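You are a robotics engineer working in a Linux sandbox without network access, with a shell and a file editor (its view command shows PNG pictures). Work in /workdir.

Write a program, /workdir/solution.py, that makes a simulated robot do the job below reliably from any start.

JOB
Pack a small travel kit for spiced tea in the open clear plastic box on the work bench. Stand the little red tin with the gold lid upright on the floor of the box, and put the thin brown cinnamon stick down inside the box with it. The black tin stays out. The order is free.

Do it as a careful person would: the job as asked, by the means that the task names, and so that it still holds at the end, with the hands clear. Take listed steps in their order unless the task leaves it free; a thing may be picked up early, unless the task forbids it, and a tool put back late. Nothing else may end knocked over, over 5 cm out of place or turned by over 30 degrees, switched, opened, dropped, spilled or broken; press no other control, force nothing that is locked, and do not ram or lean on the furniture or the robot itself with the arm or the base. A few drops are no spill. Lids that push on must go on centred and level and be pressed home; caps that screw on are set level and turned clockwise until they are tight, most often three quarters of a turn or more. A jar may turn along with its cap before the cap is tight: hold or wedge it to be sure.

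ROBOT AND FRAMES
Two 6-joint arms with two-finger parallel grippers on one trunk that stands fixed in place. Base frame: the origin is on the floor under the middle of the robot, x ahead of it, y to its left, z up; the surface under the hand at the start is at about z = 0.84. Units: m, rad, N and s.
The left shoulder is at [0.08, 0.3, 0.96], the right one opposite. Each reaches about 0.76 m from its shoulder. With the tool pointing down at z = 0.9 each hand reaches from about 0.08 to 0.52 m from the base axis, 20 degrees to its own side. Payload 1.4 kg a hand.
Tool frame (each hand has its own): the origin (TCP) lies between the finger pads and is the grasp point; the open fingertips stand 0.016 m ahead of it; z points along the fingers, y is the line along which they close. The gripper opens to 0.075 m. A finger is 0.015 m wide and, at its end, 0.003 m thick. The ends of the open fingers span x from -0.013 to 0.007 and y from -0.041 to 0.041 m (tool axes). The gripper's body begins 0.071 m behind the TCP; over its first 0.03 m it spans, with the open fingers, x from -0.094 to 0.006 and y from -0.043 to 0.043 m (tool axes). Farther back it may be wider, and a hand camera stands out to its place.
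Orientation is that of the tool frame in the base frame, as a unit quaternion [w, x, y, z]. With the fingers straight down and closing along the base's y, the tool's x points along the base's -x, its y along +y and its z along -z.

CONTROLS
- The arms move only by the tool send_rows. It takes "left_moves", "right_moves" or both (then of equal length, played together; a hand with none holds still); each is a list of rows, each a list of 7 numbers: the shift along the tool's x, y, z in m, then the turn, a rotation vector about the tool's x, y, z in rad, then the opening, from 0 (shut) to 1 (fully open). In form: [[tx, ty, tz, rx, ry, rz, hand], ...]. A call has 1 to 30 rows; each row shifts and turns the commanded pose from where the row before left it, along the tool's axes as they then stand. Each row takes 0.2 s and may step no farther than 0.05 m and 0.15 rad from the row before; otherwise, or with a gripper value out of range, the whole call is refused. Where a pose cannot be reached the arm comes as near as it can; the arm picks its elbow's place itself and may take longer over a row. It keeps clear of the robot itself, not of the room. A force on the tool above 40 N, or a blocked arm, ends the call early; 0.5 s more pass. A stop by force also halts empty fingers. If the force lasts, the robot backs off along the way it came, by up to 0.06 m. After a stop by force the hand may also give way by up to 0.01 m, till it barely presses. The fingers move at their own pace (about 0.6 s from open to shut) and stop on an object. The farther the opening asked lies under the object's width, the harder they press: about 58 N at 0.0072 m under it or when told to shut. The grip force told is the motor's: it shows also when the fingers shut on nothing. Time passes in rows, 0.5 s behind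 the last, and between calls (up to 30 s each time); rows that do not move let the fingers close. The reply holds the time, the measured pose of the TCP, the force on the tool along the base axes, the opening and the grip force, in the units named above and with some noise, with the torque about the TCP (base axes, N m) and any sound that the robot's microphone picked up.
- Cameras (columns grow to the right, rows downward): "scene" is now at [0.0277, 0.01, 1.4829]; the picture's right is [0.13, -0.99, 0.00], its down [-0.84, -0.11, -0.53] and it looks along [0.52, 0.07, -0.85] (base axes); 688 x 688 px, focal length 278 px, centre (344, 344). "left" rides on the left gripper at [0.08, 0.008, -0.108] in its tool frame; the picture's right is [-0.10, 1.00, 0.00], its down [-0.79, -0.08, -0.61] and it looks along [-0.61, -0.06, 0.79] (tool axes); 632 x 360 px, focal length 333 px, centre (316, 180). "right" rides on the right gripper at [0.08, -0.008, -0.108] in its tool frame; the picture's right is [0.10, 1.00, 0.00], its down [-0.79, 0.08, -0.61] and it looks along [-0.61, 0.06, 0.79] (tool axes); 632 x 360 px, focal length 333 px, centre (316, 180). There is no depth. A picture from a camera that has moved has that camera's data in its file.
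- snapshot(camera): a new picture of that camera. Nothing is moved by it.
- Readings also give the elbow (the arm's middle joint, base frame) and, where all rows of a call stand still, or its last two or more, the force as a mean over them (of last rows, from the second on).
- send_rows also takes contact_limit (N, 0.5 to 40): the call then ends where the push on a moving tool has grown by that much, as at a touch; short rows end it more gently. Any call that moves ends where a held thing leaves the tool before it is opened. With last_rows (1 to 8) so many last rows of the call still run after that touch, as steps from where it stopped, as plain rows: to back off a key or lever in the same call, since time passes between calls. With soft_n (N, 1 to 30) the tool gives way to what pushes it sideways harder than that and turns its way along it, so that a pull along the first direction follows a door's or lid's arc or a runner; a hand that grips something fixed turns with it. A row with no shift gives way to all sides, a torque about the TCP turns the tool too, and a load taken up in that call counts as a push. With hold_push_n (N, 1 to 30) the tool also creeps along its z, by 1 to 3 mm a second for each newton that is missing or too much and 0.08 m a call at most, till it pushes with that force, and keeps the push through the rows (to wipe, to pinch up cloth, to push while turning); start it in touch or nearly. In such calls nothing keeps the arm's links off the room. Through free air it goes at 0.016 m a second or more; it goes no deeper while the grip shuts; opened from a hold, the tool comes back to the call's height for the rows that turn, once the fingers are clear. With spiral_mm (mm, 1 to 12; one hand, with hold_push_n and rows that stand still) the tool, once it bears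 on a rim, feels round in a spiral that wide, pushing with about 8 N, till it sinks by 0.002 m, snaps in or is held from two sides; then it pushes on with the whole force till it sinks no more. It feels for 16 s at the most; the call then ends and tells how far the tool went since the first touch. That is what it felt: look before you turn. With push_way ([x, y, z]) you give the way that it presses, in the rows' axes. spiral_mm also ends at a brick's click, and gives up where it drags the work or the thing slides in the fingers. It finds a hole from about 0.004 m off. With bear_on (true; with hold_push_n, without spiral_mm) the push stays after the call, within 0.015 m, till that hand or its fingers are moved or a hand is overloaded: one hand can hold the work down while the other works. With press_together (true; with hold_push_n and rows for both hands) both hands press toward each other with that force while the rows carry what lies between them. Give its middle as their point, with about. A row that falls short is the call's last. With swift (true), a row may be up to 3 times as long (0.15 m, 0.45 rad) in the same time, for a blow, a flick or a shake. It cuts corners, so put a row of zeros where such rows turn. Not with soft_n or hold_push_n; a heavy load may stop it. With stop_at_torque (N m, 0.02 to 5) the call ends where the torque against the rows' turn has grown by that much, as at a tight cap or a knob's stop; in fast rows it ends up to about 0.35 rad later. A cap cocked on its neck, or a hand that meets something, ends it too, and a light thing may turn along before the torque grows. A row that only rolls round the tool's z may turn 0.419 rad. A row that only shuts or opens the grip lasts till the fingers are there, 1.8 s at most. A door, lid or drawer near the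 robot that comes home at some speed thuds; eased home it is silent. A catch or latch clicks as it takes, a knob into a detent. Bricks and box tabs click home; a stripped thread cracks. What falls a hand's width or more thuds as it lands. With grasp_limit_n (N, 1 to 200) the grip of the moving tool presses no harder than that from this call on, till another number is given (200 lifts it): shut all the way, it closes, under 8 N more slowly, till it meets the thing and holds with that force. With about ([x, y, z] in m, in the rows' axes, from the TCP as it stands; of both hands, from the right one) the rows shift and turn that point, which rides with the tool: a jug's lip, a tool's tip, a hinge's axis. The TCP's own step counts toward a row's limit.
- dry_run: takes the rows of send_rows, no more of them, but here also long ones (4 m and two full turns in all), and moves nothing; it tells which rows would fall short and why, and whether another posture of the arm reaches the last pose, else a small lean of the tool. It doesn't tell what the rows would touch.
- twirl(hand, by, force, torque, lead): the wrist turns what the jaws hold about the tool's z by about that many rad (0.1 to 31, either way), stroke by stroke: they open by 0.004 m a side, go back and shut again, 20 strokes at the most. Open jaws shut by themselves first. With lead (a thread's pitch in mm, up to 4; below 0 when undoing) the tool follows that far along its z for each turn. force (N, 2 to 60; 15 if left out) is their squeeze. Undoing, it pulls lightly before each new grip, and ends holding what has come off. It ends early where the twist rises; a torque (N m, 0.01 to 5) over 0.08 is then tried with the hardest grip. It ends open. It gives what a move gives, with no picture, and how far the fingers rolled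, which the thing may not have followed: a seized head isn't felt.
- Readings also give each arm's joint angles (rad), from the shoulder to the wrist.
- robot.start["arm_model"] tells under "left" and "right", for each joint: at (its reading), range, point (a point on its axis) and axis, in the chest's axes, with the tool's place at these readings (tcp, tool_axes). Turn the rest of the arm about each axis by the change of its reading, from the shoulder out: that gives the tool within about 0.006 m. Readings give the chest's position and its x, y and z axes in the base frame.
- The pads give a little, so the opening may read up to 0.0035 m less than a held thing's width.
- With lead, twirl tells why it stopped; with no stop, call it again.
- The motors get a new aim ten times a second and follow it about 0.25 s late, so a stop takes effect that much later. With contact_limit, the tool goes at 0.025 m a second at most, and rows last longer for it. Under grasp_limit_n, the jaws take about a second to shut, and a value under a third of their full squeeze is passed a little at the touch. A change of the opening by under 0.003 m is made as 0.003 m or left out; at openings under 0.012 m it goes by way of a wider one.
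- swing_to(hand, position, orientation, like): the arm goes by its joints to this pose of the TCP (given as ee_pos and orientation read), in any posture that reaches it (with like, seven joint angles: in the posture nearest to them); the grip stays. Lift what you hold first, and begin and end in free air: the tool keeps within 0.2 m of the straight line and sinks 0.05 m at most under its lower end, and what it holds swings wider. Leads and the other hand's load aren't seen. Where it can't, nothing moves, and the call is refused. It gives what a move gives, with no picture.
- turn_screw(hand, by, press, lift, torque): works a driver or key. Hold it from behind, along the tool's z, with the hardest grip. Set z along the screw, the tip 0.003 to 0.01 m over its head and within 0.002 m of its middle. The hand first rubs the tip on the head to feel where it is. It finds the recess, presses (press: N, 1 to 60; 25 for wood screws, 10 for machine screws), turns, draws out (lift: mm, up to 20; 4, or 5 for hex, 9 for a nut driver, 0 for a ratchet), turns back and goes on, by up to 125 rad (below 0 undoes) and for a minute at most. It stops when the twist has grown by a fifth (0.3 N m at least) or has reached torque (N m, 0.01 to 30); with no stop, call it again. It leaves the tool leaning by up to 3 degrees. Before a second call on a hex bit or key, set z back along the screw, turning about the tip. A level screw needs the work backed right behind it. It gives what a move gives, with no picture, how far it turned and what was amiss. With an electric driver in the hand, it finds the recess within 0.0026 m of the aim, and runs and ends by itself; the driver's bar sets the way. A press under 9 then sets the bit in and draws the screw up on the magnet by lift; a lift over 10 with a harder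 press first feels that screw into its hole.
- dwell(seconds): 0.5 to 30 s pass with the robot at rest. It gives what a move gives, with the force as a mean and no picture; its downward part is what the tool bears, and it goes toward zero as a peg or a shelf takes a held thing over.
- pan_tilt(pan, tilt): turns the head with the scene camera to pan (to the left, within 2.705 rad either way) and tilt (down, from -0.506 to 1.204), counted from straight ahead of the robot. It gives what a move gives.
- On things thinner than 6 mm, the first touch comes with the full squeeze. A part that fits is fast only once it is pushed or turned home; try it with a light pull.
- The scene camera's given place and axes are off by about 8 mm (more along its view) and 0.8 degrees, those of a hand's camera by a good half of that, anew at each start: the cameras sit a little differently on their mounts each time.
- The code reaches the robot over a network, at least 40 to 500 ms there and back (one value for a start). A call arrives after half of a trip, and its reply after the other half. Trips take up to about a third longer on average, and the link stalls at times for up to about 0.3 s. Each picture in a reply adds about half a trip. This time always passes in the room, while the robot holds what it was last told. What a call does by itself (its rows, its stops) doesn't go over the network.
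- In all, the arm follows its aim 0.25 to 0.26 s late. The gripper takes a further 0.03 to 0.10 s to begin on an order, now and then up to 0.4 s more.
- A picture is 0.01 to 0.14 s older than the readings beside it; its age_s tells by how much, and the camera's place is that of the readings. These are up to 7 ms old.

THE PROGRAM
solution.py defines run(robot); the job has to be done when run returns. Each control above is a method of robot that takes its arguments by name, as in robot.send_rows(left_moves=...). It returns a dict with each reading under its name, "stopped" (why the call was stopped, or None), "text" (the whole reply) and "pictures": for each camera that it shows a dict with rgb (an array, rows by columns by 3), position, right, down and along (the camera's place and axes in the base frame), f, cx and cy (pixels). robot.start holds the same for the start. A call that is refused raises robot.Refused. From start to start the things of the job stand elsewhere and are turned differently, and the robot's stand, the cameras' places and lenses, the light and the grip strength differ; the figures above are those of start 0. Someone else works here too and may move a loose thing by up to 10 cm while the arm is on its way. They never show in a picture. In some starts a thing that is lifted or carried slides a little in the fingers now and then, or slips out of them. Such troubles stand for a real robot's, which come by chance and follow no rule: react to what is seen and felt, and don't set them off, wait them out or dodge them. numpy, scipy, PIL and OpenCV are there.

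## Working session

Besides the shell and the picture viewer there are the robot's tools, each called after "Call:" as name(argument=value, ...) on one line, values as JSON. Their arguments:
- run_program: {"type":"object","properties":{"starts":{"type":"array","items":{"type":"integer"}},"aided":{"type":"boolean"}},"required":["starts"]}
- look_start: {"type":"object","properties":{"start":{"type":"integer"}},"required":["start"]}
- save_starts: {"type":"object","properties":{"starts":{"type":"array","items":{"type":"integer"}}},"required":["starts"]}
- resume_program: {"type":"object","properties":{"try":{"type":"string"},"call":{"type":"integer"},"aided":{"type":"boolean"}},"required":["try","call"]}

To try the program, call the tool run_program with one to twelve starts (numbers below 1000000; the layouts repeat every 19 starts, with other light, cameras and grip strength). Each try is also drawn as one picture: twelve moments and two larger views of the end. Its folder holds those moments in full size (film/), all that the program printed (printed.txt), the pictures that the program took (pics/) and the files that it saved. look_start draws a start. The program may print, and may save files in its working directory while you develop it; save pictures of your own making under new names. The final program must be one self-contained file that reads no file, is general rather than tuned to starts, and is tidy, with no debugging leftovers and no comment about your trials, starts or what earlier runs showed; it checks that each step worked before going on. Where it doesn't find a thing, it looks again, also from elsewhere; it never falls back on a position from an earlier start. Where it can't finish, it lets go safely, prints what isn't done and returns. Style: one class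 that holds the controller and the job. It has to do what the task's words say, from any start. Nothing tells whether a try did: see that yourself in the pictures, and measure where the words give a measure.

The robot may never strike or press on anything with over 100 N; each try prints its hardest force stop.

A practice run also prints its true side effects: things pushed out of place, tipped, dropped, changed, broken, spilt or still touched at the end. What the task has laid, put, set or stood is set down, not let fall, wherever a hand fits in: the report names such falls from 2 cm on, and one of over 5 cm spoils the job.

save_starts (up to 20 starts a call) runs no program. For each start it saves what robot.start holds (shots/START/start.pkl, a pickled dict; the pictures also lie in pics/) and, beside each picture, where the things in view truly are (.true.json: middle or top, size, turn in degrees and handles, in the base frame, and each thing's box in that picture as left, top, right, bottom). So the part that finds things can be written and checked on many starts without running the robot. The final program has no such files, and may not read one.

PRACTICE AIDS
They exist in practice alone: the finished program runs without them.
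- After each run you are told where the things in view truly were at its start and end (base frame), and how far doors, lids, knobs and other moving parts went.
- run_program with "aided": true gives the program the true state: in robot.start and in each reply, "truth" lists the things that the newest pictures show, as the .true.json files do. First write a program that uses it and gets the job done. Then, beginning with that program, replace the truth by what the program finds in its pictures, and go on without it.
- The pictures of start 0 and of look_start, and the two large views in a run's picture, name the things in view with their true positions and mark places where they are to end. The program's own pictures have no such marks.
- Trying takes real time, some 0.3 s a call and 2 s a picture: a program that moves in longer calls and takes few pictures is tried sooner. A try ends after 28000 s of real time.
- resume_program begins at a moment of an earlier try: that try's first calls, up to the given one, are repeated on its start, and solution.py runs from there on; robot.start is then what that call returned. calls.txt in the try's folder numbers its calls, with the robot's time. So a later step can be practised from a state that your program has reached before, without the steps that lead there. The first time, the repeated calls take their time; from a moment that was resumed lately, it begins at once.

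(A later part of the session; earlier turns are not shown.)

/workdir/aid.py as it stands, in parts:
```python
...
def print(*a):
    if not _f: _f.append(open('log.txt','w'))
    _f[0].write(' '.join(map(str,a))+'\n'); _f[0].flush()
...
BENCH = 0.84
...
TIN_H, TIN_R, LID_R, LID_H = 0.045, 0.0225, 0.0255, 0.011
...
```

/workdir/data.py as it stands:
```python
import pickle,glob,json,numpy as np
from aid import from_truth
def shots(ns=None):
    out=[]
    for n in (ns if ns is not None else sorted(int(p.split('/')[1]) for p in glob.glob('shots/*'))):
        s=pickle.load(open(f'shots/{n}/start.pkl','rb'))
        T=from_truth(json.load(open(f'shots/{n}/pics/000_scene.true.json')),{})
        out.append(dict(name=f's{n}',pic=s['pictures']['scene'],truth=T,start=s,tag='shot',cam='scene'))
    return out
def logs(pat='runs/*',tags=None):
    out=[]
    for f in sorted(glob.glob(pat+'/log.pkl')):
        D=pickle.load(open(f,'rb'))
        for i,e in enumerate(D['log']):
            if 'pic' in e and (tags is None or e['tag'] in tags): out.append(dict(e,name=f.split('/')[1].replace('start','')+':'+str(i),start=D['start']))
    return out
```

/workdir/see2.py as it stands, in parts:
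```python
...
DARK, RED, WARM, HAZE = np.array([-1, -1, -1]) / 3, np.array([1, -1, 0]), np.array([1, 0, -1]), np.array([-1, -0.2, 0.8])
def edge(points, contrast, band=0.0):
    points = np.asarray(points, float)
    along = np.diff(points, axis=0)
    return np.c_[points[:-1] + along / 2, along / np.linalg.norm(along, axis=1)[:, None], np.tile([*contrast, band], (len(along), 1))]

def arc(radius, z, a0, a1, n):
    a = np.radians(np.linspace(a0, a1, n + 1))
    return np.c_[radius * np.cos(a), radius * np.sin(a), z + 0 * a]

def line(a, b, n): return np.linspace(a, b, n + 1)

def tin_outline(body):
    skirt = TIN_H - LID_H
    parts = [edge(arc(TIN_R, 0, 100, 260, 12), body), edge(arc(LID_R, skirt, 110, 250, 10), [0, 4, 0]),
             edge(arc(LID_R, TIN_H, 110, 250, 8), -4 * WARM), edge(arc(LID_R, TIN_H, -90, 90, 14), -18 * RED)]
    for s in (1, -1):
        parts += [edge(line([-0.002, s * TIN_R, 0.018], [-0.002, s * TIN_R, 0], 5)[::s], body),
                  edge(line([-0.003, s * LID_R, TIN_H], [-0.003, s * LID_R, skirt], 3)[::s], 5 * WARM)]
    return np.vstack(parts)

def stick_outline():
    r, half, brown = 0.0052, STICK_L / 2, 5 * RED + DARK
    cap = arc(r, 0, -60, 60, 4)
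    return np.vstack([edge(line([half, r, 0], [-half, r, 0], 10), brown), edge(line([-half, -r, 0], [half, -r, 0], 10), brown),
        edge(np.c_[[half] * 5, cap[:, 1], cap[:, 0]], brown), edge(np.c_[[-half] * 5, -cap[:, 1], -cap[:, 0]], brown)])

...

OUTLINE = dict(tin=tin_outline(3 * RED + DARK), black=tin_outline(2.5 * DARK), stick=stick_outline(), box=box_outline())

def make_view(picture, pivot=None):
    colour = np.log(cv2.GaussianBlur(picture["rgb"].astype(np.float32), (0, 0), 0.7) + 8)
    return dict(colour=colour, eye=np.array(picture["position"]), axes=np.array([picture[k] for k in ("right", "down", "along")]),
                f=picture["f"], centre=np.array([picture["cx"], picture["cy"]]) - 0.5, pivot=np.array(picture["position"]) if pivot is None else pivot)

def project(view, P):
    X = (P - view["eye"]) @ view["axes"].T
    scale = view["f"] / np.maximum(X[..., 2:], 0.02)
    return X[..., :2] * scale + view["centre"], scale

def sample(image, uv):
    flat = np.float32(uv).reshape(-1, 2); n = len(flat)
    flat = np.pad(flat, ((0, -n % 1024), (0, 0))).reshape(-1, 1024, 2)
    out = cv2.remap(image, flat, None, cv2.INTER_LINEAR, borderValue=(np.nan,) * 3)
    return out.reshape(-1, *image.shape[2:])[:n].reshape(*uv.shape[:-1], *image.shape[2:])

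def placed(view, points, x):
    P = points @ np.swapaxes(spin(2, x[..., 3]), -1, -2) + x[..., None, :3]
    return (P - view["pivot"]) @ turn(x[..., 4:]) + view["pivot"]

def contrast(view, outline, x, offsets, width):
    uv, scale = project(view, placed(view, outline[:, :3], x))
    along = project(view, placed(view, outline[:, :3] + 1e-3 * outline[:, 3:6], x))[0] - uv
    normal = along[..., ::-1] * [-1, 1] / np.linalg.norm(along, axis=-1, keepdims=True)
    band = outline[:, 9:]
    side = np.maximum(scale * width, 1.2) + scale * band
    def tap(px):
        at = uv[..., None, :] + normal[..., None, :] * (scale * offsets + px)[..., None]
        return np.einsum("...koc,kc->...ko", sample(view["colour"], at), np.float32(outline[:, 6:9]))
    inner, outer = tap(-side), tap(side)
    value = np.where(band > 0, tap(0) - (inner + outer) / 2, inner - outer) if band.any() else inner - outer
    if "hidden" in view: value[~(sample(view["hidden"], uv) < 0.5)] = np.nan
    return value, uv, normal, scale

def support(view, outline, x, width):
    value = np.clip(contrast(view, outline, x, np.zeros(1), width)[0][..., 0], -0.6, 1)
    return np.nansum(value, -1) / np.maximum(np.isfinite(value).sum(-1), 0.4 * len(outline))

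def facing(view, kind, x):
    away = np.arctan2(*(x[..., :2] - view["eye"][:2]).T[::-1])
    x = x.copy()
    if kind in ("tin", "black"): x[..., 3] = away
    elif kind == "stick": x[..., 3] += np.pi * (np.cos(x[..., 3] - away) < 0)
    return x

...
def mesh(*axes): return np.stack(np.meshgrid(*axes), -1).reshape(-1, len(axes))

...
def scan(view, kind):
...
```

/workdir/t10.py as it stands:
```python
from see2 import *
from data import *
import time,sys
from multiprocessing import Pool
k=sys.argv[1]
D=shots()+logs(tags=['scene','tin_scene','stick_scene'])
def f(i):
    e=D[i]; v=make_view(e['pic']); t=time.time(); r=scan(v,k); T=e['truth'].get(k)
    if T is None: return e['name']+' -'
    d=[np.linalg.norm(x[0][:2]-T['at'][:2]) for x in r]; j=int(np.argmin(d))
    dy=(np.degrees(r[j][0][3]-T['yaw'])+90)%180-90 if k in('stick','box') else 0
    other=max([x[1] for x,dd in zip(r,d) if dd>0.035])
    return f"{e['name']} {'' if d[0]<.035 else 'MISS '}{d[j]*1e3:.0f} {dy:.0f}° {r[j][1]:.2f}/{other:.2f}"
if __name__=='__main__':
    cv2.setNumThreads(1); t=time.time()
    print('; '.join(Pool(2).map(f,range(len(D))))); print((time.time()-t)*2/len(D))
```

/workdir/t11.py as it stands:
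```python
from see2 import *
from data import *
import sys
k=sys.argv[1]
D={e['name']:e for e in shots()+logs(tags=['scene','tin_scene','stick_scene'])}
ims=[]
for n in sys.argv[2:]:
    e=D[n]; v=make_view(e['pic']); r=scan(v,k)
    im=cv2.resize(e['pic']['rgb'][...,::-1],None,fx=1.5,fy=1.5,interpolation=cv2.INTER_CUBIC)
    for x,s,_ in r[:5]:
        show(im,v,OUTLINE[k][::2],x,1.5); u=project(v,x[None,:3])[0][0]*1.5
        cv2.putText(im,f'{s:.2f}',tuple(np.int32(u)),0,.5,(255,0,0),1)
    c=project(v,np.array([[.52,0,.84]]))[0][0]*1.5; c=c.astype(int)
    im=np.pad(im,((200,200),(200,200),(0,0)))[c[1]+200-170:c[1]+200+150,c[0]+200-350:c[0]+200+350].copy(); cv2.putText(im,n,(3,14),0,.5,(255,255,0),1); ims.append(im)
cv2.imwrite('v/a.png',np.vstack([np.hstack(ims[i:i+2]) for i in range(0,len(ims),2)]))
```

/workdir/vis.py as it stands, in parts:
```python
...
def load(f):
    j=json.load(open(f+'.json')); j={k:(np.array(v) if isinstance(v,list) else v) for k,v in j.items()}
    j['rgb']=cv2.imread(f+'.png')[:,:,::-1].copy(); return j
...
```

View /workdir/v/a.png

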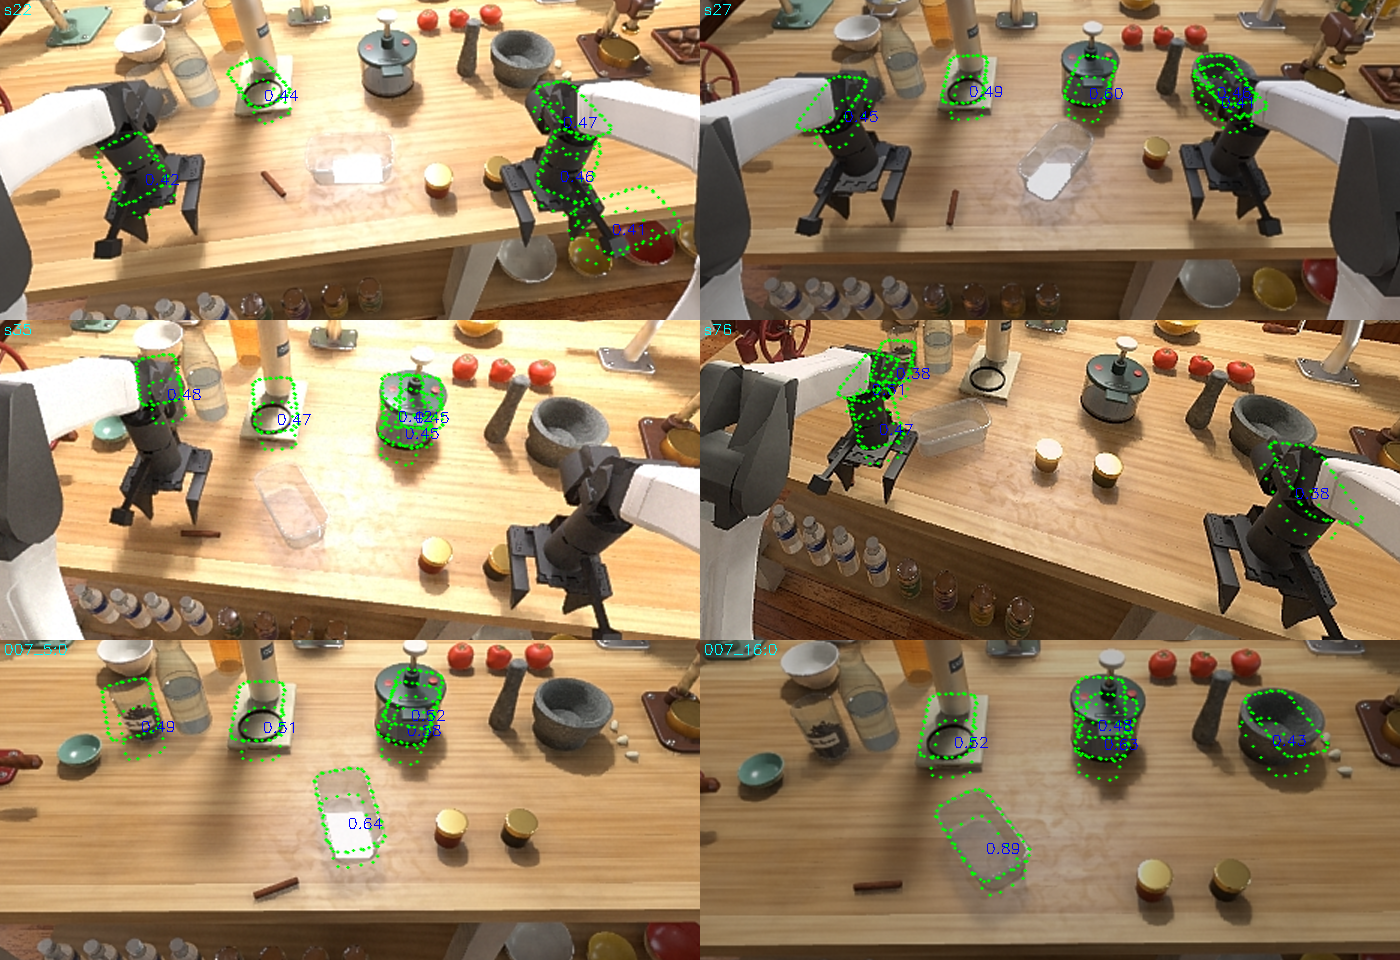

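```bash
cd /workdir && python - <<'E'
s=open('see2.py').read()
old=s[s.index("    def tap(px):"):s.index('    if "hidden" in view')]
new='''    def tap(px): return sample(view["colour"], uv[..., None, :] + normal[..., None, :] * (scale * offsets + px)[..., None])
    inner, outer = tap(-side), tap(side)
    change = np.where(band[:, None] > 0, tap(0) - (inner + outer) / 2, inner - outer) if band.any() else inner - outer
    value = np.clip(np.einsum("...koc,kc->...ko", change, np.float32(outline[:, 6:9])), -1, LIM)
    if outline[0, 6] < -5:
        value = value * np.exp(-((inner - outer) @ np.float32(DARK) / 0.25) ** 2) * np.clip(2.5 + 3 * (np.minimum(inner, outer)[..., 1] - view["bench"]), 0, 1)
'''
s=s.replace(old,new).replace("def make_view","LIM=50\ndef make_view").replace("-0.6, 1)","-1, 1)")
s=s.replace("    return dict(colour=colour,","    view = dict(colour=colour,").replace("is None else pivot)\n","""is None else pivot)
    view["bench"] = np.nanmedian(sample(colour, project(view, mesh(np.arange(0.4, 0.62, 0.01), np.arange(-0.5, 0.5, 0.01), BENCH))[0])[:, 1])
    return view
""")
s=s.replace("value = np.clip(contrast(view, outline, x, np.zeros(1), width)[0][..., 0], -1, 1)","value = np.clip(contrast(view, outline, x, np.zeros(1), width)[0][..., 0], -1, 1)")
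s=s.replace("        value = value * np.exp","        value = np.minimum(value, 1.5) * np.exp")
open('see2.py','w').write(s)
E
OMP_NUM_THREADS=1 python t10.py box
```

```text
s0 10 -0° 0.54/0.29; s1 1 2° 0.53/0.20; s2 8 1° 0.75/0.38; s3 17 -2° 0.48/0.38; s4 2 0° 0.73/0.33; s5 15 -0° 0.56/0.32; s6 15 -0° 0.73/0.39; s7 7 0° 0.69/0.37; s8 18 5° 0.50/0.31; s9 13 -0° 0.51/0.32; s10 13 2° 0.50/0.40; s11 8 0° 0.61/0.28; s12 14 -1° 0.69/0.41; s13 5 1° 0.40/0.31; s14 21 86° 0.24/0.33; s15 6 -1° 0.79/0.39; s16 12 -0° 0.77/0.35; s17 12 -2° 0.55/0.41; s18 19 0° 0.55/0.30; s19 11 0° 0.50/0.28; s20 3 1° 0.48/0.27; s21 9 -1° 0.70/0.30; s22 13 5° 0.34/0.26; s23 9 0° 0.75/0.34; s24 18 -0° 0.53/0.39; s25 9 -1° 0.71/0.31; s26 10 -1° 0.70/0.39; s27 11 -2° 0.41/0.32; s28 7 2° 0.63/0.36; s29 5 -0° 0.50/0.41; s30 9 3° 0.55/0.43; s31 13 -1° 0.75/0.36; s32 24 -0° 0.48/0.24; s33 5 -1° 0.45/0.42; s34 7 -1° 0.78/0.43; s35 6 -1° 0.57/0.38; s36 17 -3° 0.62/0.40; s37 15 -0° 0.55/0.44; s38 17 3° 0.46/0.29; s39 7 2° 0.54/0.24; s40 11 -1° 0.75/0.41; s41 5 2° 0.46/0.29; s42 19 0° 0.77/0.27; s43 5 -1° 0.63/0.42; s44 9 -1° 0.72/0.37; s45 9 -3° 0.61/0.31; s46 7 -2° 0.51/0.36; s47 12 -0° 0.69/0.34; s48 5 -1° 0.50/0.39; s49 8 -0° 0.68/0.36; s50 8 -1° 0.72/0.35; s51 11 1° 0.49/0.33; s52 25 1° 0.48/0.39; s53 14 -0° 0.74/0.42; s54 14 -1° 0.67/0.36; s55 12 0° 0.64/0.34; s56 1 2° 0.41/0.40; s57 17 -0° 0.52/0.27; s58 8 2° 0.61/0.27; s59 7 1° 0.72/0.38; s60 9 2° 0.56/0.36; s61 17 0° 0.69/0.38; s62 1 -0° 0.66/0.36; s63 12 -1° 0.77/0.38; s64 1 -0° 0.74/0.36; s65 7 5° 0.44/0.38; s66 3 -1° 0.63/0.42; s67 7 -1° 0.44/0.30; s68 8 1° 0.59/0.32; s69 8 -1° 0.70/0.32; s70 5 1° 0.46/0.28; s71 6 2° 0.58/0.39; s72 11 -1° 0.79/0.38; s73 14 -0° 0.76/0.34; s74 11 -0° 0.56/0.27; s75 7 -1° 0.59/0.37; s76 12 0° 0.56/0.31; s77 8 1° 0.52/0.26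; s78 4 2° 0.72/0.37; 006_2:0 9 1° 0.81/0.32; 006_2:11 8 0° 0.75/0.34; 006_2:22 8 1° 0.70/0.34; 007_0:0 9 -0° 0.63/0.37; 007_0:8 11 2° 0.66/0.32; 007_0:16 11 -0° 0.62/0.36; 007_1:0 1 2° 0.57/0.23; 007_1:8 2 1° 0.59/0.23; 007_1:16 3 1° 0.62/0.22; 007_13:0 7 3° 0.78/0.37; 007_13:8 7 1° 0.70/0.40; 007_13:16 6 2° 0.71/0.41; 007_16:0 12 -0° 0.78/0.35; 007_16:8 12 0° 0.75/0.39; 007_16:16 12 0° 0.75/0.38; 007_17:0 12 -3° 0.57/0.37; 007_17:8 12 -3° 0.51/0.37; 007_17:16 13 -2° 0.49/0.37; 007_5:0 18 -1° 0.54/0.34; 007_5:8 17 -0° 0.55/0.29; 007_5:16 18 1° 0.56/0.29; 007_7:0 8 0° 0.71/0.36; 007_7:8 8 1° 0.66/0.38; 007_7:16 8 -1° 0.63/0.37; 007_9:0 5 -0° 0.56/0.31; 007_9:8 4 -1° 0.54/0.33; 007_9:16 7 2° 0.49/0.31
0.7566884598642025
```

```bash
cd /workdir && python t11.py box s14 s33 s56 s65 s37 s22
```

```text
(no output)
```

View /workdir/v/a.png

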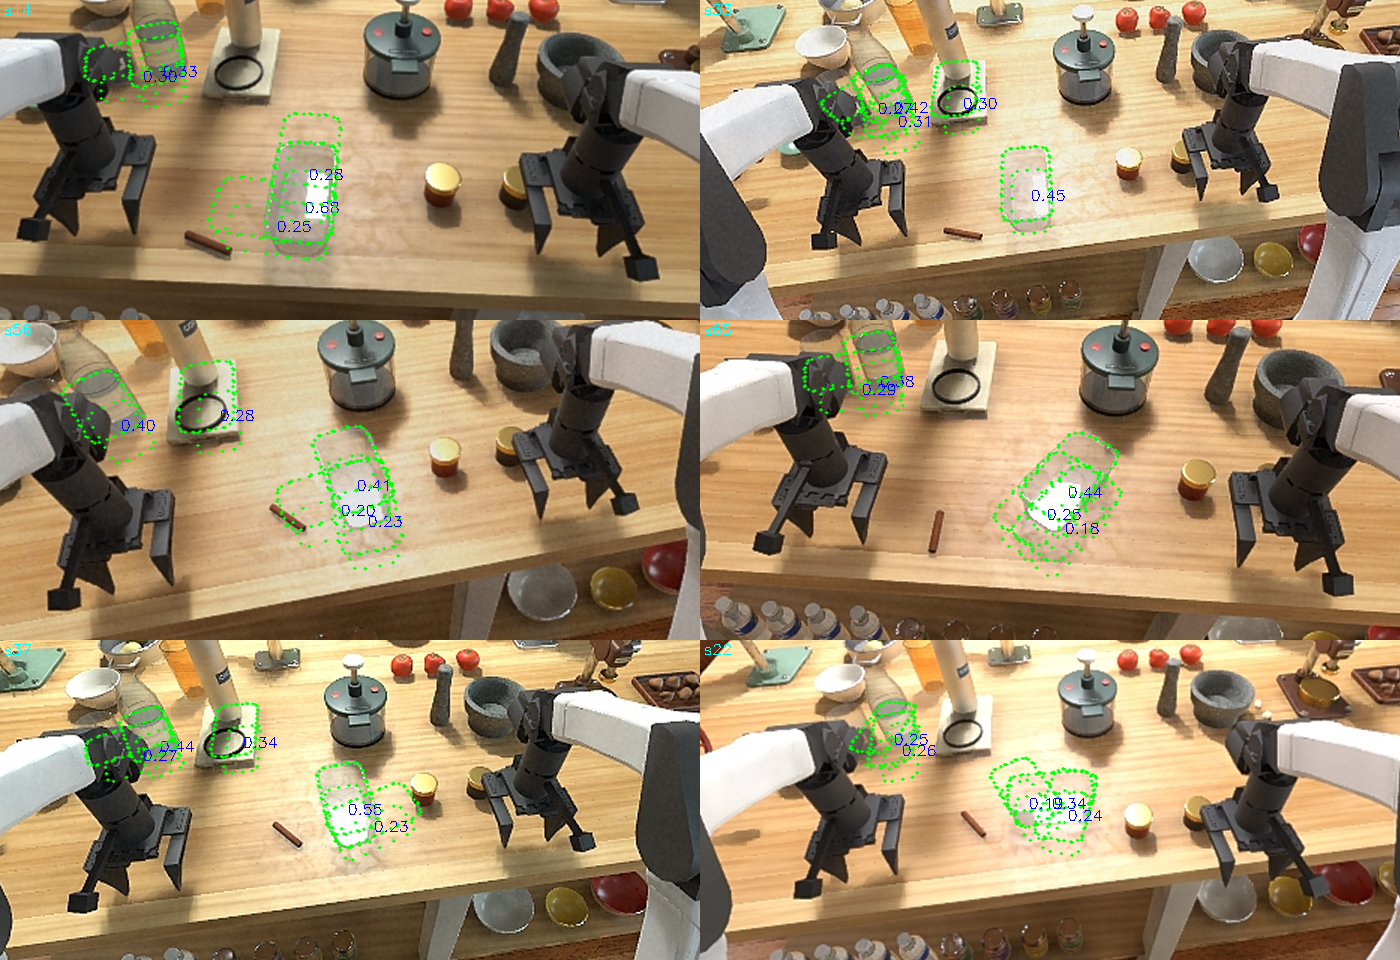

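```bash
cd /workdir && cat > t12.py <<'E'
from see2 import *
from data import *
import sys
ims=[]
for e in (logs(tags=['scene'])+shots()[19:])[:48]:
    v=make_view(e['pic']); pair=[]
    for k in ('tin','black'):
        T=e['truth'].get(k)
        if T is None: pair.append(np.zeros((36,30,3),np.uint8)); continue
        u=project(v,T['at'][None]+[0,0,.025])[0][0].astype(int)
        pair.append(e['pic']['rgb'][u[1]-18:u[1]+18,u[0]-15:u[0]+15,::-1])
    im=cv2.resize(np.hstack(pair),None,fx=3,fy=3,interpolation=cv2.INTER_NEAREST)
    cv2.putText(im,e['name'],(2,12),0,.4,(255,0,0),1); ims.append(im)
cv2.imwrite('v/a.png',np.vstack([np.hstack(ims[i:i+8]) for i in range(0,len(ims),8)]))
E
python t12.py
```

```text
(no output)
```

View /workdir/v/a.png

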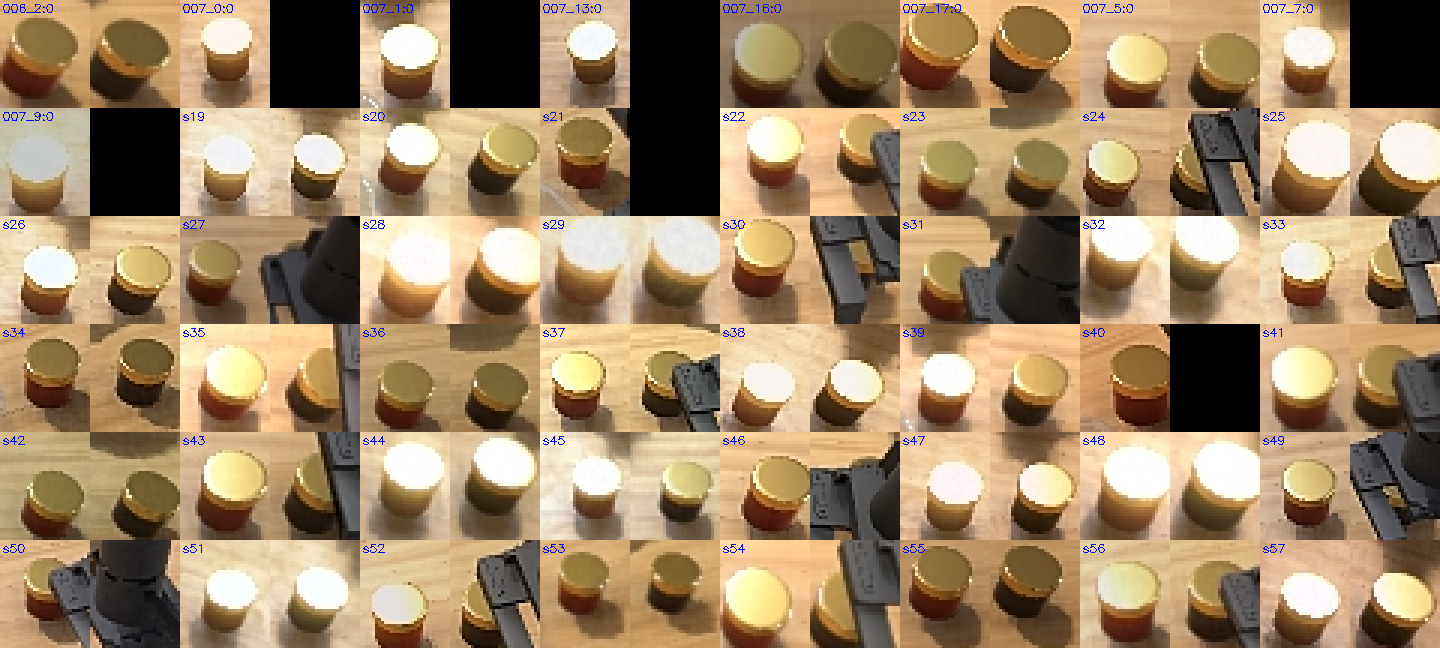

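```bash
cd /workdir && python - <<'E'
import json,collections,glob
c=collections.Counter()
for n in range(79):
    t=json.load(open(f'shots/{n}/pics/000_scene.true.json'))
    for x in (t if isinstance(t,list) else t['things']): c[x['name'],'centre' in x]+=1
print(c)
t=json.load(open(f'shots/0/pics/000_scene.true.json'))
for x in (t if isinstance(t,list) else t['things']):
    if 'caddy' in x['name']: print(x)
E
grep -o "black tea caddy[^;]*" runs/007_start0/printed.txt | head; python - <<'E'
import sys; sys.path.insert(0,'/workdir')
import pickle
L=pickle.load(open('/workdir/runs/007_start0/log.pkl','rb'))['log']
for e in L: print(e['tag'],list(e['truth']))
E
```

```text
Counter({('lid', True): 148, ('rooibos tea caddy', True): 79, ('food box', True): 79, ('soda flask', True): 79, ('coffee bean jar', True): 76, ('black tea caddy', True): 74, ('granite mortar', True): 74, ('cinnamon stick', True): 74, ('food box', False): 73, ('coffee mill crank', True): 67, ('pestle', True): 67, ('sauce dish', True): 65, ('garlic clove', True): 48, ('vacuum canister lid', True): 46, ('soda siphon stand', True): 37, ('vacuum canister', True): 37, ('air release button', True): 21, ('vacuum canister pump', True): 13, ('soda sealing head', True): 12, ('nutcracker ram', True): 8})
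{'name': 'rooibos tea caddy', 'centre': [0.59, 0.011, 0.861], 'size': [0.045, 0.045, 0.042], 'yaw': 90.0, 'tilt': 0, 'foot_top_z': [0.84, 0.882], 'box': [361, 292, 376, 303]}
{'name': 'black tea caddy', 'centre': [0.59, -0.099, 0.861], 'size': [0.045, 0.045, 0.042], 'yaw': 90.0, 'tilt': 0, 'foot_top_z': [0.84, 0.882], 'box': [397, 296, 413, 307]}
scene ['tin', 'stick', 'box']
tin_far ['tin', 'stick', 'box', 'black']
tin_near ['tin', 'stick', 'box', 'black']
tin_down ['tin', 'stick', 'box', 'black']
tin_lifted ['tin', 'stick', 'box', 'black']
tin_boxfar ['tin', 'stick', 'box', 'black']
tin_boxnear ['tin', 'stick', 'box', 'black']
tin_after ['tin', 'stick', 'box', 'black']
tin_scene ['tin', 'stick', 'box']
stick_far ['tin', 'stick', 'box']
stick_near ['tin', 'stick', 'box']
stick_down ['tin', 'stick', 'box']
stick_lifted ['tin', 'stick', 'box']
stick_boxfar ['tin', 'stick', 'box', 'black']
stick_boxnear ['tin', 'stick', 'box', 'black']
stick_after ['tin', 'stick', 'box', 'black']
stick_scene ['tin', 'stick', 'box']
```

```bash
cd /workdir && python - <<'E'
s=open('data.py').read()
s=s.replace("        for i,e in enumerate(D['log']):\n","        bl=[e['truth']['black'] for e in D['log'] if 'black' in e.get('truth',{})]\n        for i,e in enumerate(D['log']):\n            if bl and 'truth' in e: e['truth'].setdefault('black',bl[0])\n")
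open('data.py','w').write(s)
E
cat > t13.py <<'E'
from see2 import *
from data import *
np.set_printoptions(precision=2,suppress=True,linewidth=170)
D=shots()+logs(tags=['scene'])
skirt=TIN_H-LID_H
parts=dict(foot=arc(TIN_R,0,110,250,8),skirt=arc(LID_R,skirt,120,240,8),near=arc(LID_R,TIN_H,120,240,8),far=arc(LID_R,TIN_H,-80,80,10),
  sideA=line([-0.002,TIN_R,0.018],[-0.002,TIN_R,0],4), sideB=line([-0.002,-TIN_R,0],[-0.002,-TIN_R,0.018],4),lsA=line([-0.003,LID_R,TIN_H],[-0.003,LID_R,skirt],3))
O=np.vstack([edge(parts['foot'],[-1,-2,-1]),edge(parts['far'],[-10,12,-2]),edge(parts['sideA'],[-1,-2,-1]),edge(parts['sideB'],[-1,-2,-1]),edge(parts['near'],[0,0,3])])
R={k:{p:[] for p in parts} for k in('tin','black')}; body={'tin':[],'black':[]}
for e in D:
    v=make_view(e['pic'])
    for k in R:
        T=e['truth'].get(k)
        if T is None: continue
        g=np.arange(-.024,.0241,.001)
        tr=facing(v,'tin',mesh(g,g,0,0,0,0,0)+np.r_[T['at'],0,0,0,0]); s=np.clip(contrast(v,O,tr,np.zeros(1),.002)[0][...,0],-1,1.5).mean(-1); x=tr[np.nanargmax(s)]
        if np.nanmax(s)<0.75: continue
        for p in parts:
            R[k][p].append([np.median(contrast(v,edge(parts[p],0.1*c),x,np.zeros(1),.002)[0])*10 for c in np.eye(3)])
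for k in R:
    for p in parts:
        A=np.array(R[k][p]); print(k,p,len(A),'median',np.median(A,0),'R-G pct',np.percentile(A@RED,[5,50,95]),'G-B',np.percentile(A@[0,1,-1],[5,50,95]),'G',np.percentile(A[:,1],[5,50,95]),'B',np.percentile(A[:,2],[5,50,95]))
E
python t13.py
```

```text
tin foot 88 median [-0.33 -0.58 -0.76] R-G pct [0.16 0.26 0.43] G-B [0.06 0.17 0.33] G [-0.87 -0.58 -0.35] B [-1.03 -0.76 -0.55]
tin skirt 88 median [0.32 0.56 0.48] R-G pct [-0.33 -0.24 -0.09] G-B [-0.26  0.09  0.26] G [0.35 0.56 0.76] B [0.2  0.48 0.79]
tin near 88 median [0.31 0.52 0.87] R-G pct [-0.32 -0.22 -0.15] G-B [-0.47 -0.33 -0.12] G [0.24 0.52 0.79] B [0.45 0.87 1.2 ]
tin far 88 median [0.02 0.07 0.07] R-G pct [-0.13 -0.05  0.04] G-B [-0.16  0.09  0.22] G [-0.38  0.07  0.29] B [-0.6   0.07  0.43]
tin sideA 88 median [-0.35 -0.53 -0.72] R-G pct [0.13 0.17 0.25] G-B [0.08 0.21 0.37] G [-0.75 -0.53 -0.38] B [-1.12 -0.72 -0.49]
tin sideB 88 median [-0.37 -0.62 -0.91] R-G pct [0.13 0.26 0.41] G-B [0.15 0.29 0.41] G [-0.89 -0.62 -0.4 ] B [-1.26 -0.91 -0.63]
tin lsA 88 median [-0.01  0.05  0.11] R-G pct [-0.11 -0.06  0.  ] G-B [-0.13 -0.07  0.06] G [-0.06  0.05  0.17] B [-0.13  0.11  0.26]
black foot 71 median [-0.59 -0.63 -0.78] R-G pct [-0.    0.06  0.11] G-B [0.   0.13 0.32] G [-0.88 -0.63 -0.36] B [-1.15 -0.78 -0.39]
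black skirt 71 median [0.6  0.61 0.54] R-G pct [-0.05  0.01  0.11] G-B [-0.22  0.11  0.35] G [0.32 0.61 0.83] B [0.01 0.54 0.89]
black near 71 median [0.33 0.47 0.55] R-G pct [-0.28 -0.15 -0.05] G-B [-0.5  -0.23  0.  ] G [0.13 0.47 0.68] B [0.26 0.55 1.21]
black far 71 median [-0.08 -0.07 -0.18] R-G pct [-0.15 -0.02  0.03] G-B [-0.16  0.07  0.23] G [-0.5  -0.07  0.4 ] B [-0.73 -0.18  0.54]
black sideA 71 median [-0.48 -0.58 -0.75] R-G pct [0.04 0.08 0.15] G-B [0.06 0.17 0.35] G [-0.91 -0.58 -0.39] B [-1.11 -0.75 -0.48]
black sideB 71 median [-0.47 -0.57 -0.76] R-G pct [0.02 0.1  0.18] G-B [0.01 0.21 0.45] G [-1.02 -0.57 -0.21] B [-1.47 -0.76 -0.28]
black lsA 71 median [-0.01  0.03  0.1 ] R-G pct [-0.12 -0.05  0.01] G-B [-0.13 -0.03  0.07] G [-0.13  0.03  0.19] B [-0.22  0.1   0.3 ]
```

```bash
cd /workdir && python - <<'E'
s=open('see2.py').read()
old=s[s.index("def tin_outline"):s.index("def stick_outline")]
new='''def tin_outline():
    skirt, body = TIN_H - LID_H, [0, -1.8, -0.8]
    parts = [edge(arc(TIN_R, 0, 100, 260, 12), body), edge(arc(LID_R, skirt, 110, 250, 10), [0, 2.5, 0]),
             edge(arc(LID_R, TIN_H, 110, 250, 10), [-5, 4.5, 0.5]), edge(arc(LID_R, TIN_H, -90, 90, 14), -15 * RED)]
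    for s in (1, -1):
        parts += [edge(line([-0.002, s * TIN_R, 0.018], [-0.002, s * TIN_R, 0], 5)[::s], body)]
    return np.vstack(parts)

'''
s=s.replace(old,new).replace("tin=tin_outline(3 * RED + DARK), black=tin_outline(2.5 * DARK)","tin=tin_outline()")
s=s.replace("if outline[0, 6] < -5:","if outline[-1, 6] < -5 and outline[-1, 7] < 0:")
s+='''
def redness(view, x):
    return float(np.nanmedian(sample(view["colour"], project(view, placed(view, np.vstack([arc(TIN_R, z, 140, 220, 6) for z in (0.008, 0.014)]), x))[0]) @ RED) - view["bench_red"])
'''
s=s.replace('''    view["bench"] = np.nanmedian(sample(colour, project(view, mesh(np.arange(0.4, 0.62, 0.01), np.arange(-0.5, 0.5, 0.01), BENCH))[0])[:, 1])
''','''    wood = np.nanmedian(sample(colour, project(view, mesh(np.arange(0.4, 0.62, 0.01), np.arange(-0.5, 0.5, 0.01), BENCH))[0]), 0)
    view["bench"], view["bench_red"] = wood[1], wood @ RED
''')
open('see2.py','w').write(s)
E
cat > t14.py <<'E'
from see2 import *
from data import *
import time,sys
from multiprocessing import Pool
D=shots()[40:]+logs(tags=['scene','tin_scene','stick_scene'])
def f(i):
    e=D[i]; v=make_view(e['pic']); r=scan(v,'tin'); s=e['name']; used=[]
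    for k in ('tin','black'):
        T=e['truth'].get(k)
        if T is None: continue
        c=[j for j,x in enumerate(r) if np.linalg.norm(x[0][:2]-T['at'][:2])<.035]; used+=c
        s+=f" {r[c[0]][1]:.2f}({redness(v,r[c[0]][0]):.2f})" if c else ' MISS'
    o=[x for j,x in enumerate(r) if j not in used][0]
    return s+f" /{o[1]:.2f}({redness(v,o[0]):.2f})@{o[0][0]:.2f},{o[0][1]:.2f}"
if __name__=='__main__':
    cv2.setNumThreads(1); t=time.time()
    print('; '.join(Pool(2).map(f,range(len(D))))); print((time.time()-t)*2/len(D))
E
OMP_NUM_THREADS=1 python t14.py
```

```text
s40 0.48(0.67) /0.43(-0.12)@0.43,-0.30; s41 0.83(0.48) 0.60(0.08) /0.44(0.12)@0.71,-0.60; s42 0.57(0.61) 0.47(0.10) /0.53(0.01)@0.56,0.49; s43 0.81(0.54) 0.63(0.06) /0.43(-0.19)@0.68,-0.48; s44 0.84(0.12) 0.91(0.02) /0.38(-0.10)@0.68,0.41; s45 0.81(0.32) 0.66(0.06) /0.45(-0.12)@0.73,0.33; s46 0.59(0.65) 0.40(-0.16) /0.42(0.03)@0.46,0.38; s47 0.88(0.13) 0.89(0.09) /0.46(0.06)@0.61,0.50; s48 0.86(0.22) 0.91(0.01) /0.42(-0.13)@0.72,0.45; s49 0.75(0.54) 0.44(-0.18) /0.60(0.00)@0.58,0.49; s50 0.60(0.58) MISS /0.45(-0.13)@0.66,-0.44; s51 0.87(0.16) 0.88(-0.02) /0.50(-0.18)@0.64,0.44; s52 0.79(0.55) 0.51(0.15) /0.45(0.02)@0.66,-0.35; s53 0.54(0.57) 0.43(0.12) /0.66(0.03)@0.59,0.50; s54 0.81(0.52) 0.61(0.13) /0.46(-0.16)@0.74,-0.40; s55 0.57(0.60) 0.50(0.12) /0.48(0.02)@0.58,0.48; s56 0.76(0.54) 0.51(0.11) /0.46(-0.19)@0.33,0.56; s57 0.90(0.20) 0.89(0.08) /0.44(-0.17)@0.41,0.41; s58 0.92(0.34) 0.72(0.11) /0.51(0.00)@0.45,0.39; s59 0.60(0.53) /0.44(-0.19)@0.51,-0.46; s60 0.87(0.50) 0.65(0.08) /0.42(-0.13)@0.52,0.31; s61 0.56(0.62) 0.45(0.11) /0.63(0.00)@0.60,0.48; s62 0.88(0.44) 0.53(0.09) /0.51(-0.19)@0.53,-0.29; s63 0.84(0.16) 0.90(0.02) /0.39(0.01)@0.68,0.19; s64 0.89(0.28) 0.74(0.09) /0.44(-0.18)@0.63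,-0.46; s65 0.64(0.62) 0.29(-0.22) /0.41(-0.00)@0.46,0.37; s66 0.89(0.17) 0.85(0.07) /0.43(0.03)@0.63,0.50; s67 0.87(0.12) 0.90(0.01) /0.51(-0.08)@0.72,0.44; s68 0.70(0.56) 0.33(0.05) /0.70(0.02)@0.57,0.49; s69 0.54(0.56) MISS /0.40(-0.17)@0.64,-0.42; s70 0.90(0.17) 0.92(-0.00) /0.45(-0.01)@0.46,0.38; s71 0.80(0.51) 0.56(0.04) /0.47(-0.13)@0.73,0.40; s72 0.55(0.57) 0.55(0.11) /0.49(-0.24)@0.74,-0.39; s73 0.73(0.52) 0.54(0.09) /0.42(0.19)@0.67,-0.62; s74 0.53(0.62) 0.46(0.14) /0.67(0.02)@0.58,0.49; s75 0.75(0.58) 0.55(0.09) /0.44(-0.02)@0.52,-0.30; s76 0.90(0.16) 0.90(0.06) /0.52(-0.01)@0.44,0.39; s77 0.89(0.32) 0.73(0.08) /0.41(-0.15)@0.54,0.31; s78 0.46(0.64) /0.46(-0.14)@0.52,-0.46; 006_2:0 0.58(0.60) 0.54(0.07) /0.63(-0.00)@0.63,0.50; 006_2:11 0.53(0.37) 0.54(0.07) /0.63(-0.01)@0.63,0.50; 006_2:22 0.53(0.41) 0.54(0.06) /0.63(-0.01)@0.63,0.50; 007_0:0 0.90(0.23) 0.92(0.06) /0.65(0.04)@0.70,0.49; 007_0:8 MISS 0.92(0.08) /0.65(0.05)@0.70,0.49; 007_0:16 MISS 0.92(0.07) /0.65(0.04)@0.70,0.49; 007_1:0 0.88(0.34) 0.72(0.08) /0.64(0.01)@0.68,0.53; 007_1:8 0.72(-0.10) 0.72(0.09) /0.64(0.00)@0.68,0.53; 007_1:16 0.71(-0.09) 0.73(0.09) /0.63(0.01)@0.68,0.53; 007_13:0 0.92(0.23) 0.92(-0.00) /0.66(0.04)@0.64,0.54; 007_13:8 0.36(0.74) 0.91(-0.00) /0.67(0.04)@0.64,0.54; 007_13:16 0.39(0.72) 0.91(0.00) /0.67(0.03)@0.64,0.54; 007_16:0 0.80(0.48) 0.70(0.08) /0.61(0.01)@0.57,0.48; 007_16:8 0.88(0.45) 0.70(0.07) /0.60(0.00)@0.57,0.48; 007_16:16 0.88(0.41) 0.69(0.07) /0.60(-0.00)@0.57,0.48; 007_17:0 0.48(0.66) 0.37(0.10) /0.54(0.03)@0.61,0.50; 007_17:8 0.75(-0.09) 0.37(0.10) /0.54(0.03)@0.61,0.50; 007_17:16 0.75(-0.10) 0.38(0.10) /0.54(0.02)@0.61,0.50; 007_5:0 0.80(0.49) 0.69(0.09) /0.59(0.03)@0.61,0.48; 007_5:8 0.47(-0.06) 0.69(0.08) /0.60(0.02)@0.61,0.48; 007_5:16 0.51(-0.03) 0.68(0.08)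 /0.61(0.02)@0.61,0.48; 007_7:0 0.90(0.36) 0.65(0.14) /0.63(0.03)@0.62,0.44; 007_7:8 0.73(0.06) 0.66(0.15) /0.63(0.04)@0.62,0.44; 007_7:16 0.73(0.09) 0.68(0.12) /0.65(0.04)@0.62,0.44; 007_9:0 0.62(0.18) 0.81(0.10) /0.61(0.05)@0.63,0.48; 007_9:8 0.56(-0.03) 0.82(0.11) /0.62(0.03)@0.63,0.48; 007_9:16 0.55(-0.02) 0.83(0.13) /0.62(0.04)@0.63,0.48
0.15238896283236417
```

```bash
cd /workdir && cat > t15.py <<'E'
from see2 import *
from data import *
import sys
np.set_printoptions(precision=1,suppress=True,linewidth=200)
D={e['name']:e for e in shots()+logs(tags=['scene','tin_scene','stick_scene'])}
ims=[]
for n in sys.argv[1:]:
    e=D[n]; v=make_view(e['pic']); r=scan(v,'tin')
    for k in ('tin','black'):
        x=min(r,key=lambda x:np.linalg.norm(x[0][:2]-e['truth'][k]['at'][:2]))[0]
        im=cv2.resize(e['pic']['rgb'][...,::-1],None,fx=8,fy=8,interpolation=cv2.INTER_NEAREST)
        val,uv,_,_=contrast(v,OUTLINE['tin'],x,np.zeros(1),.0015)
        for a,u in zip(val[:,0],uv): cv2.circle(im,tuple(np.int32((u+.5)*8)),2,(0,255,0) if a>.6 else (255,255,0) if a>0 else (255,0,255),-1)
        u=np.int32(project(v,x[None,:3]+[0,0,.025])[0][0]*8); ims.append(im[u[1]-150:u[1]+150,u[0]-120:u[0]+120])
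cv2.imwrite('v/a.png',np.vstack([np.hstack(ims[i:i+6]) for i in range(0,len(ims),6)]))
E
python t15.py 006_2:0 007_17:0 s53 007_9:0 007_16:0 007_1:0
```

```text
(no output)
```

View /workdir/v/a.png

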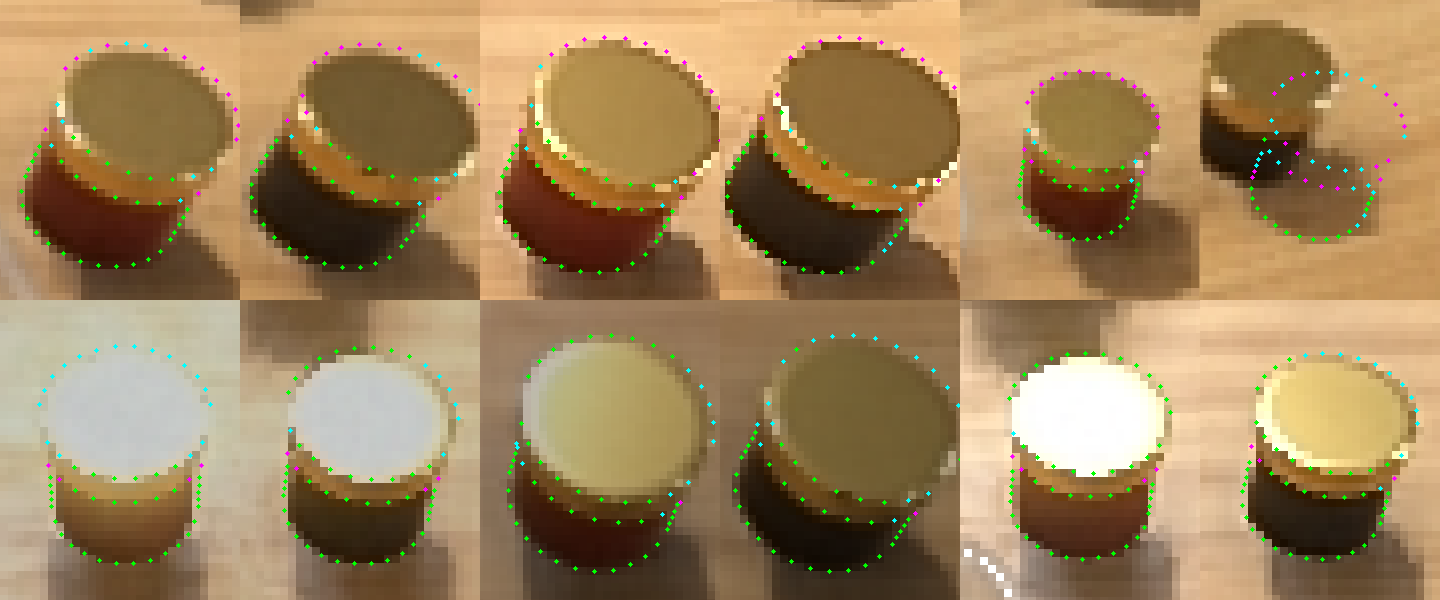

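```bash
cd /workdir && python - <<'E'
s=open('see2.py').read()
old=s[s.index("def tin_outline"):s.index("def stick_outline")]
new='''def tin_outline():
    skirt, body = TIN_H - LID_H, [0, -1.5, -0.5]
    parts = [edge(arc(TIN_R, 0, 100, 260, 12), body), edge(arc(LID_R, skirt, 110, 250, 10), [0.5, 2, 0]),
             edge(arc(LID_R, TIN_H - 0.0005, 120, 240, 8), [-5, 4.5, 0.5]), edge(arc(LID_R - 0.0005, TIN_H - 0.0005, -90, 90, 14), [0, 0, 0])]
    for s in (1, -1):
        parts += [edge(line([-0.002, s * TIN_R, 0.018], [-0.002, s * TIN_R, 0], 5)[::s], body)]
    return np.vstack(parts)

'''
s=s.replace(old,new)
s=s.replace("    if outline[-1, 6] < -5","    value = np.where(outline[:, 6:9].any(1)[:, None], value, 4 * np.linalg.norm(change, axis=-1) - 0.3)\n    if outline[-1, 6] < -5")
s=s.replace('view["bench"], view["bench_red"] = wood[1], wood @ RED','view["bench"], view["wood"] = wood[1], wood')
s=s[:s.index("def redness")]+'''
BODY = np.vstack([arc(TIN_R, z, 140, 220, 6) for z in (0.008, 0.014)])
SKIRT = arc(LID_R, TIN_H - LID_H / 2, 130, 230, 10)
def tint(view, points, x):
    return np.nanmedian(sample(view["colour"], project(view, placed(view, points, x))[0]), 0) - view["wood"]
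def redness(view, x): return float(tint(view, BODY, x) @ RED)
'''
open('see2.py','w').write(s)
s=open('t14.py').read()
s=s.replace("{redness(v,r[c[0]][0]):.2f}","{redness(v,r[c[0]][0]):.2f},{tint(v,SKIRT,r[c[0]][0])@WARM:.1f}").replace("{redness(v,o[0]):.2f}","{tint(v,SKIRT,o[0])@WARM:.1f}")
s=s.replace("r=scan(v,'tin');","r=scan(v,'tin'); r=sorted([(x,a+np.clip(tint(v,SKIRT,x)@WARM,-1,0.2)) for x,a,_ in r],key=lambda t:-t[1]);").replace("[40:]","[55:]")
open('t14.py','w').write(s)
E
OMP_NUM_THREADS=1 python t14.py
```

```text
s55 1.09(0.59,0.6) 1.06(0.12,0.6) /0.51(0.1)@0.43,0.37; s56 0.96(0.58,0.4) 0.96(0.12,0.4) /0.42(-0.0)@0.69,-0.32; s57 1.02(0.19,0.1) 1.07(0.07,0.5) /0.58(0.4)@0.31,-0.40; s58 0.94(0.34,0.0) 0.98(0.09,0.5) /0.66(0.9)@0.30,-0.42; s59 1.09(0.62,0.6) /0.68(0.6)@0.31,-0.52; s60 1.04(0.51,0.5) 0.92(0.06,0.6) /0.58(0.6)@0.31,-0.50; s61 1.09(0.62,0.7) 1.06(0.10,0.7) /0.41(-0.0)@0.65,-0.40; s62 0.99(0.44,0.6) 0.89(0.09,0.4) /0.50(0.1)@0.41,0.37; s63 0.93(0.16,0.2) 1.10(0.01,0.3) /0.49(0.1)@0.42,0.30; s64 0.97(0.28,0.1) 0.98(0.08,0.3) /0.51(0.2)@0.31,-0.44; s65 1.05(0.62,0.7) -0.24(-0.23,-0.5) /0.35(-0.0)@0.60,-0.35; s66 0.97(0.17,0.1) 1.03(0.04,0.4) /0.36(-0.0)@0.70,-0.36; s67 0.93(0.11,0.1) 1.08(-0.00,0.2) /0.58(0.2)@0.33,0.33; s68 1.02(0.56,0.4) -0.05(-0.01,-0.4) /0.46(0.1)@0.41,0.42; s69 0.98(0.55,0.5) MISS /0.57(0.4)@0.29,-0.39; s70 1.06(0.17,0.3) 1.10(-0.02,0.3) /0.38(0.0)@0.70,-0.32; s71 0.99(0.53,0.5) 0.92(0.04,0.6) /0.52(0.1)@0.31,-0.49; s72 1.09(0.54,0.6) 1.05(0.12,0.5) /0.39(-0.1)@0.65,-0.36; s73 1.01(0.55,0.6) 0.85(0.08,0.6) /0.53(0.8)@0.67,-0.62; s74 1.04(0.61,0.7) 1.03(0.15,0.6) /0.60(0.2)@0.42,0.38; s75 1.03(0.57,0.6) 1.00(0.08,0.4) /0.56(0.3)@0.30,-0.44; s76 1.03(0.14,0.2) 1.09(0.05,0.5) /0.58(0.5)@0.33,-0.44; s77 1.08(0.32,0.3) 0.98(0.05,0.5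) /0.61(1.0)@0.30,-0.43; s78 1.04(0.62,0.7) /0.66(0.4)@0.31,-0.50; 006_2:0 1.06(0.60,0.7) 1.05(0.06,0.7) /0.60(0.4)@0.64,0.60; 006_2:11 0.94(0.44,0.7) 1.06(0.10,0.7) /0.60(0.4)@0.64,0.60; 006_2:22 0.94(0.46,0.7) 1.05(0.07,0.7) /0.60(0.4)@0.64,0.61; 007_0:0 0.99(0.21,0.1) 1.07(0.04,0.1) /0.71(1.0)@0.31,-0.45; 007_0:8 0.79(-0.07,0.6) 1.07(0.06,0.1) /0.70(1.0)@0.31,-0.45; 007_0:16 0.76(-0.08,0.6) 1.07(0.06,0.1) /0.71(0.3)@0.72,0.62; 007_1:0 1.08(0.34,0.3) 0.97(0.07,0.6) /0.63(0.9)@0.30,-0.42; 007_1:8 0.80(-0.10,0.1) 0.97(0.08,0.6) /0.62(0.9)@0.30,-0.42; 007_1:16 0.81(-0.09,0.1) 0.98(0.08,0.5) /0.63(0.9)@0.30,-0.42; 007_13:0 1.05(0.23,0.1) 0.89(-0.00,-0.0) /0.60(0.7)@0.73,-0.58; 007_13:8 1.07(0.74,0.6) 0.92(-0.02,0.0) /0.60(0.7)@0.74,-0.58; 007_13:16 1.07(0.69,0.7) 0.91(0.00,0.0) /0.59(0.5)@0.73,-0.62; 007_16:0 0.99(0.46,0.6) 0.98(0.06,0.5) /0.58(0.5)@0.55,0.62; 007_16:8 1.10(0.45,0.3) 0.99(0.04,0.5) /0.56(0.4)@0.57,0.59; 007_16:16 1.10(0.43,0.3) 0.99(0.05,0.5) /0.56(0.3)@0.57,0.59; 007_17:0 1.06(0.65,0.8) 1.05(0.10,0.7) /0.51(0.4)@0.62,0.62; 007_17:8 0.94(-0.10,0.3) 1.05(0.10,0.7) /0.51(0.7)@0.68,-0.61; 007_17:16 0.94(-0.09,0.4) 1.05(0.11,0.7) /0.53(0.8)@0.68,-0.61; 007_5:0 0.98(0.49,0.5) 1.08(0.08,0.6) /0.59(0.4)@0.63,0.58; 007_5:8 0.19(-0.09,-0.2) 1.08(0.07,0.6) /0.58(0.2)@0.58,0.60; 007_5:16 0.28(-0.03,-0.2) 1.07(0.05,0.6) /0.58(0.4)@0.63,0.58; 007_7:0 0.97(0.35,0.1) 1.03(0.11,0.5) /0.70(0.5)@0.60,0.62; 007_7:8 0.58(0.07,-0.1) 1.01(0.14,0.5) /0.68(0.4)@0.63,0.55; 007_7:16 0.50(0.06,-0.2) 1.01(0.12,0.5) /0.70(0.5)@0.60,0.62; 007_9:0 0.69(0.18,0.1) 0.96(0.09,0.4) /0.59(0.5)@0.64,0.62; 007_9:8 0.59(-0.01,0.1) 0.97(0.11,0.4) /0.60(0.2)@0.64,0.61; 007_9:16 0.57(-0.01,0.1) 0.97(0.11,0.4) /0.58(0.2)@0.64,0.61
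0.16510471643186084/workdir/see2.py:146: RuntimeWarning: All-NaN slice encountered
  return np.nanmedian(sample(view["colour"], project(view, placed(view, points, x))[0]), 0) - view["wood"]
/workdir/see2.py:146: RuntimeWarning: All-NaN slice encountered
  return np.nanmedian(sample(view["colour"], project(view, placed(view, points, x))[0]), 0) - view["wood"]
```

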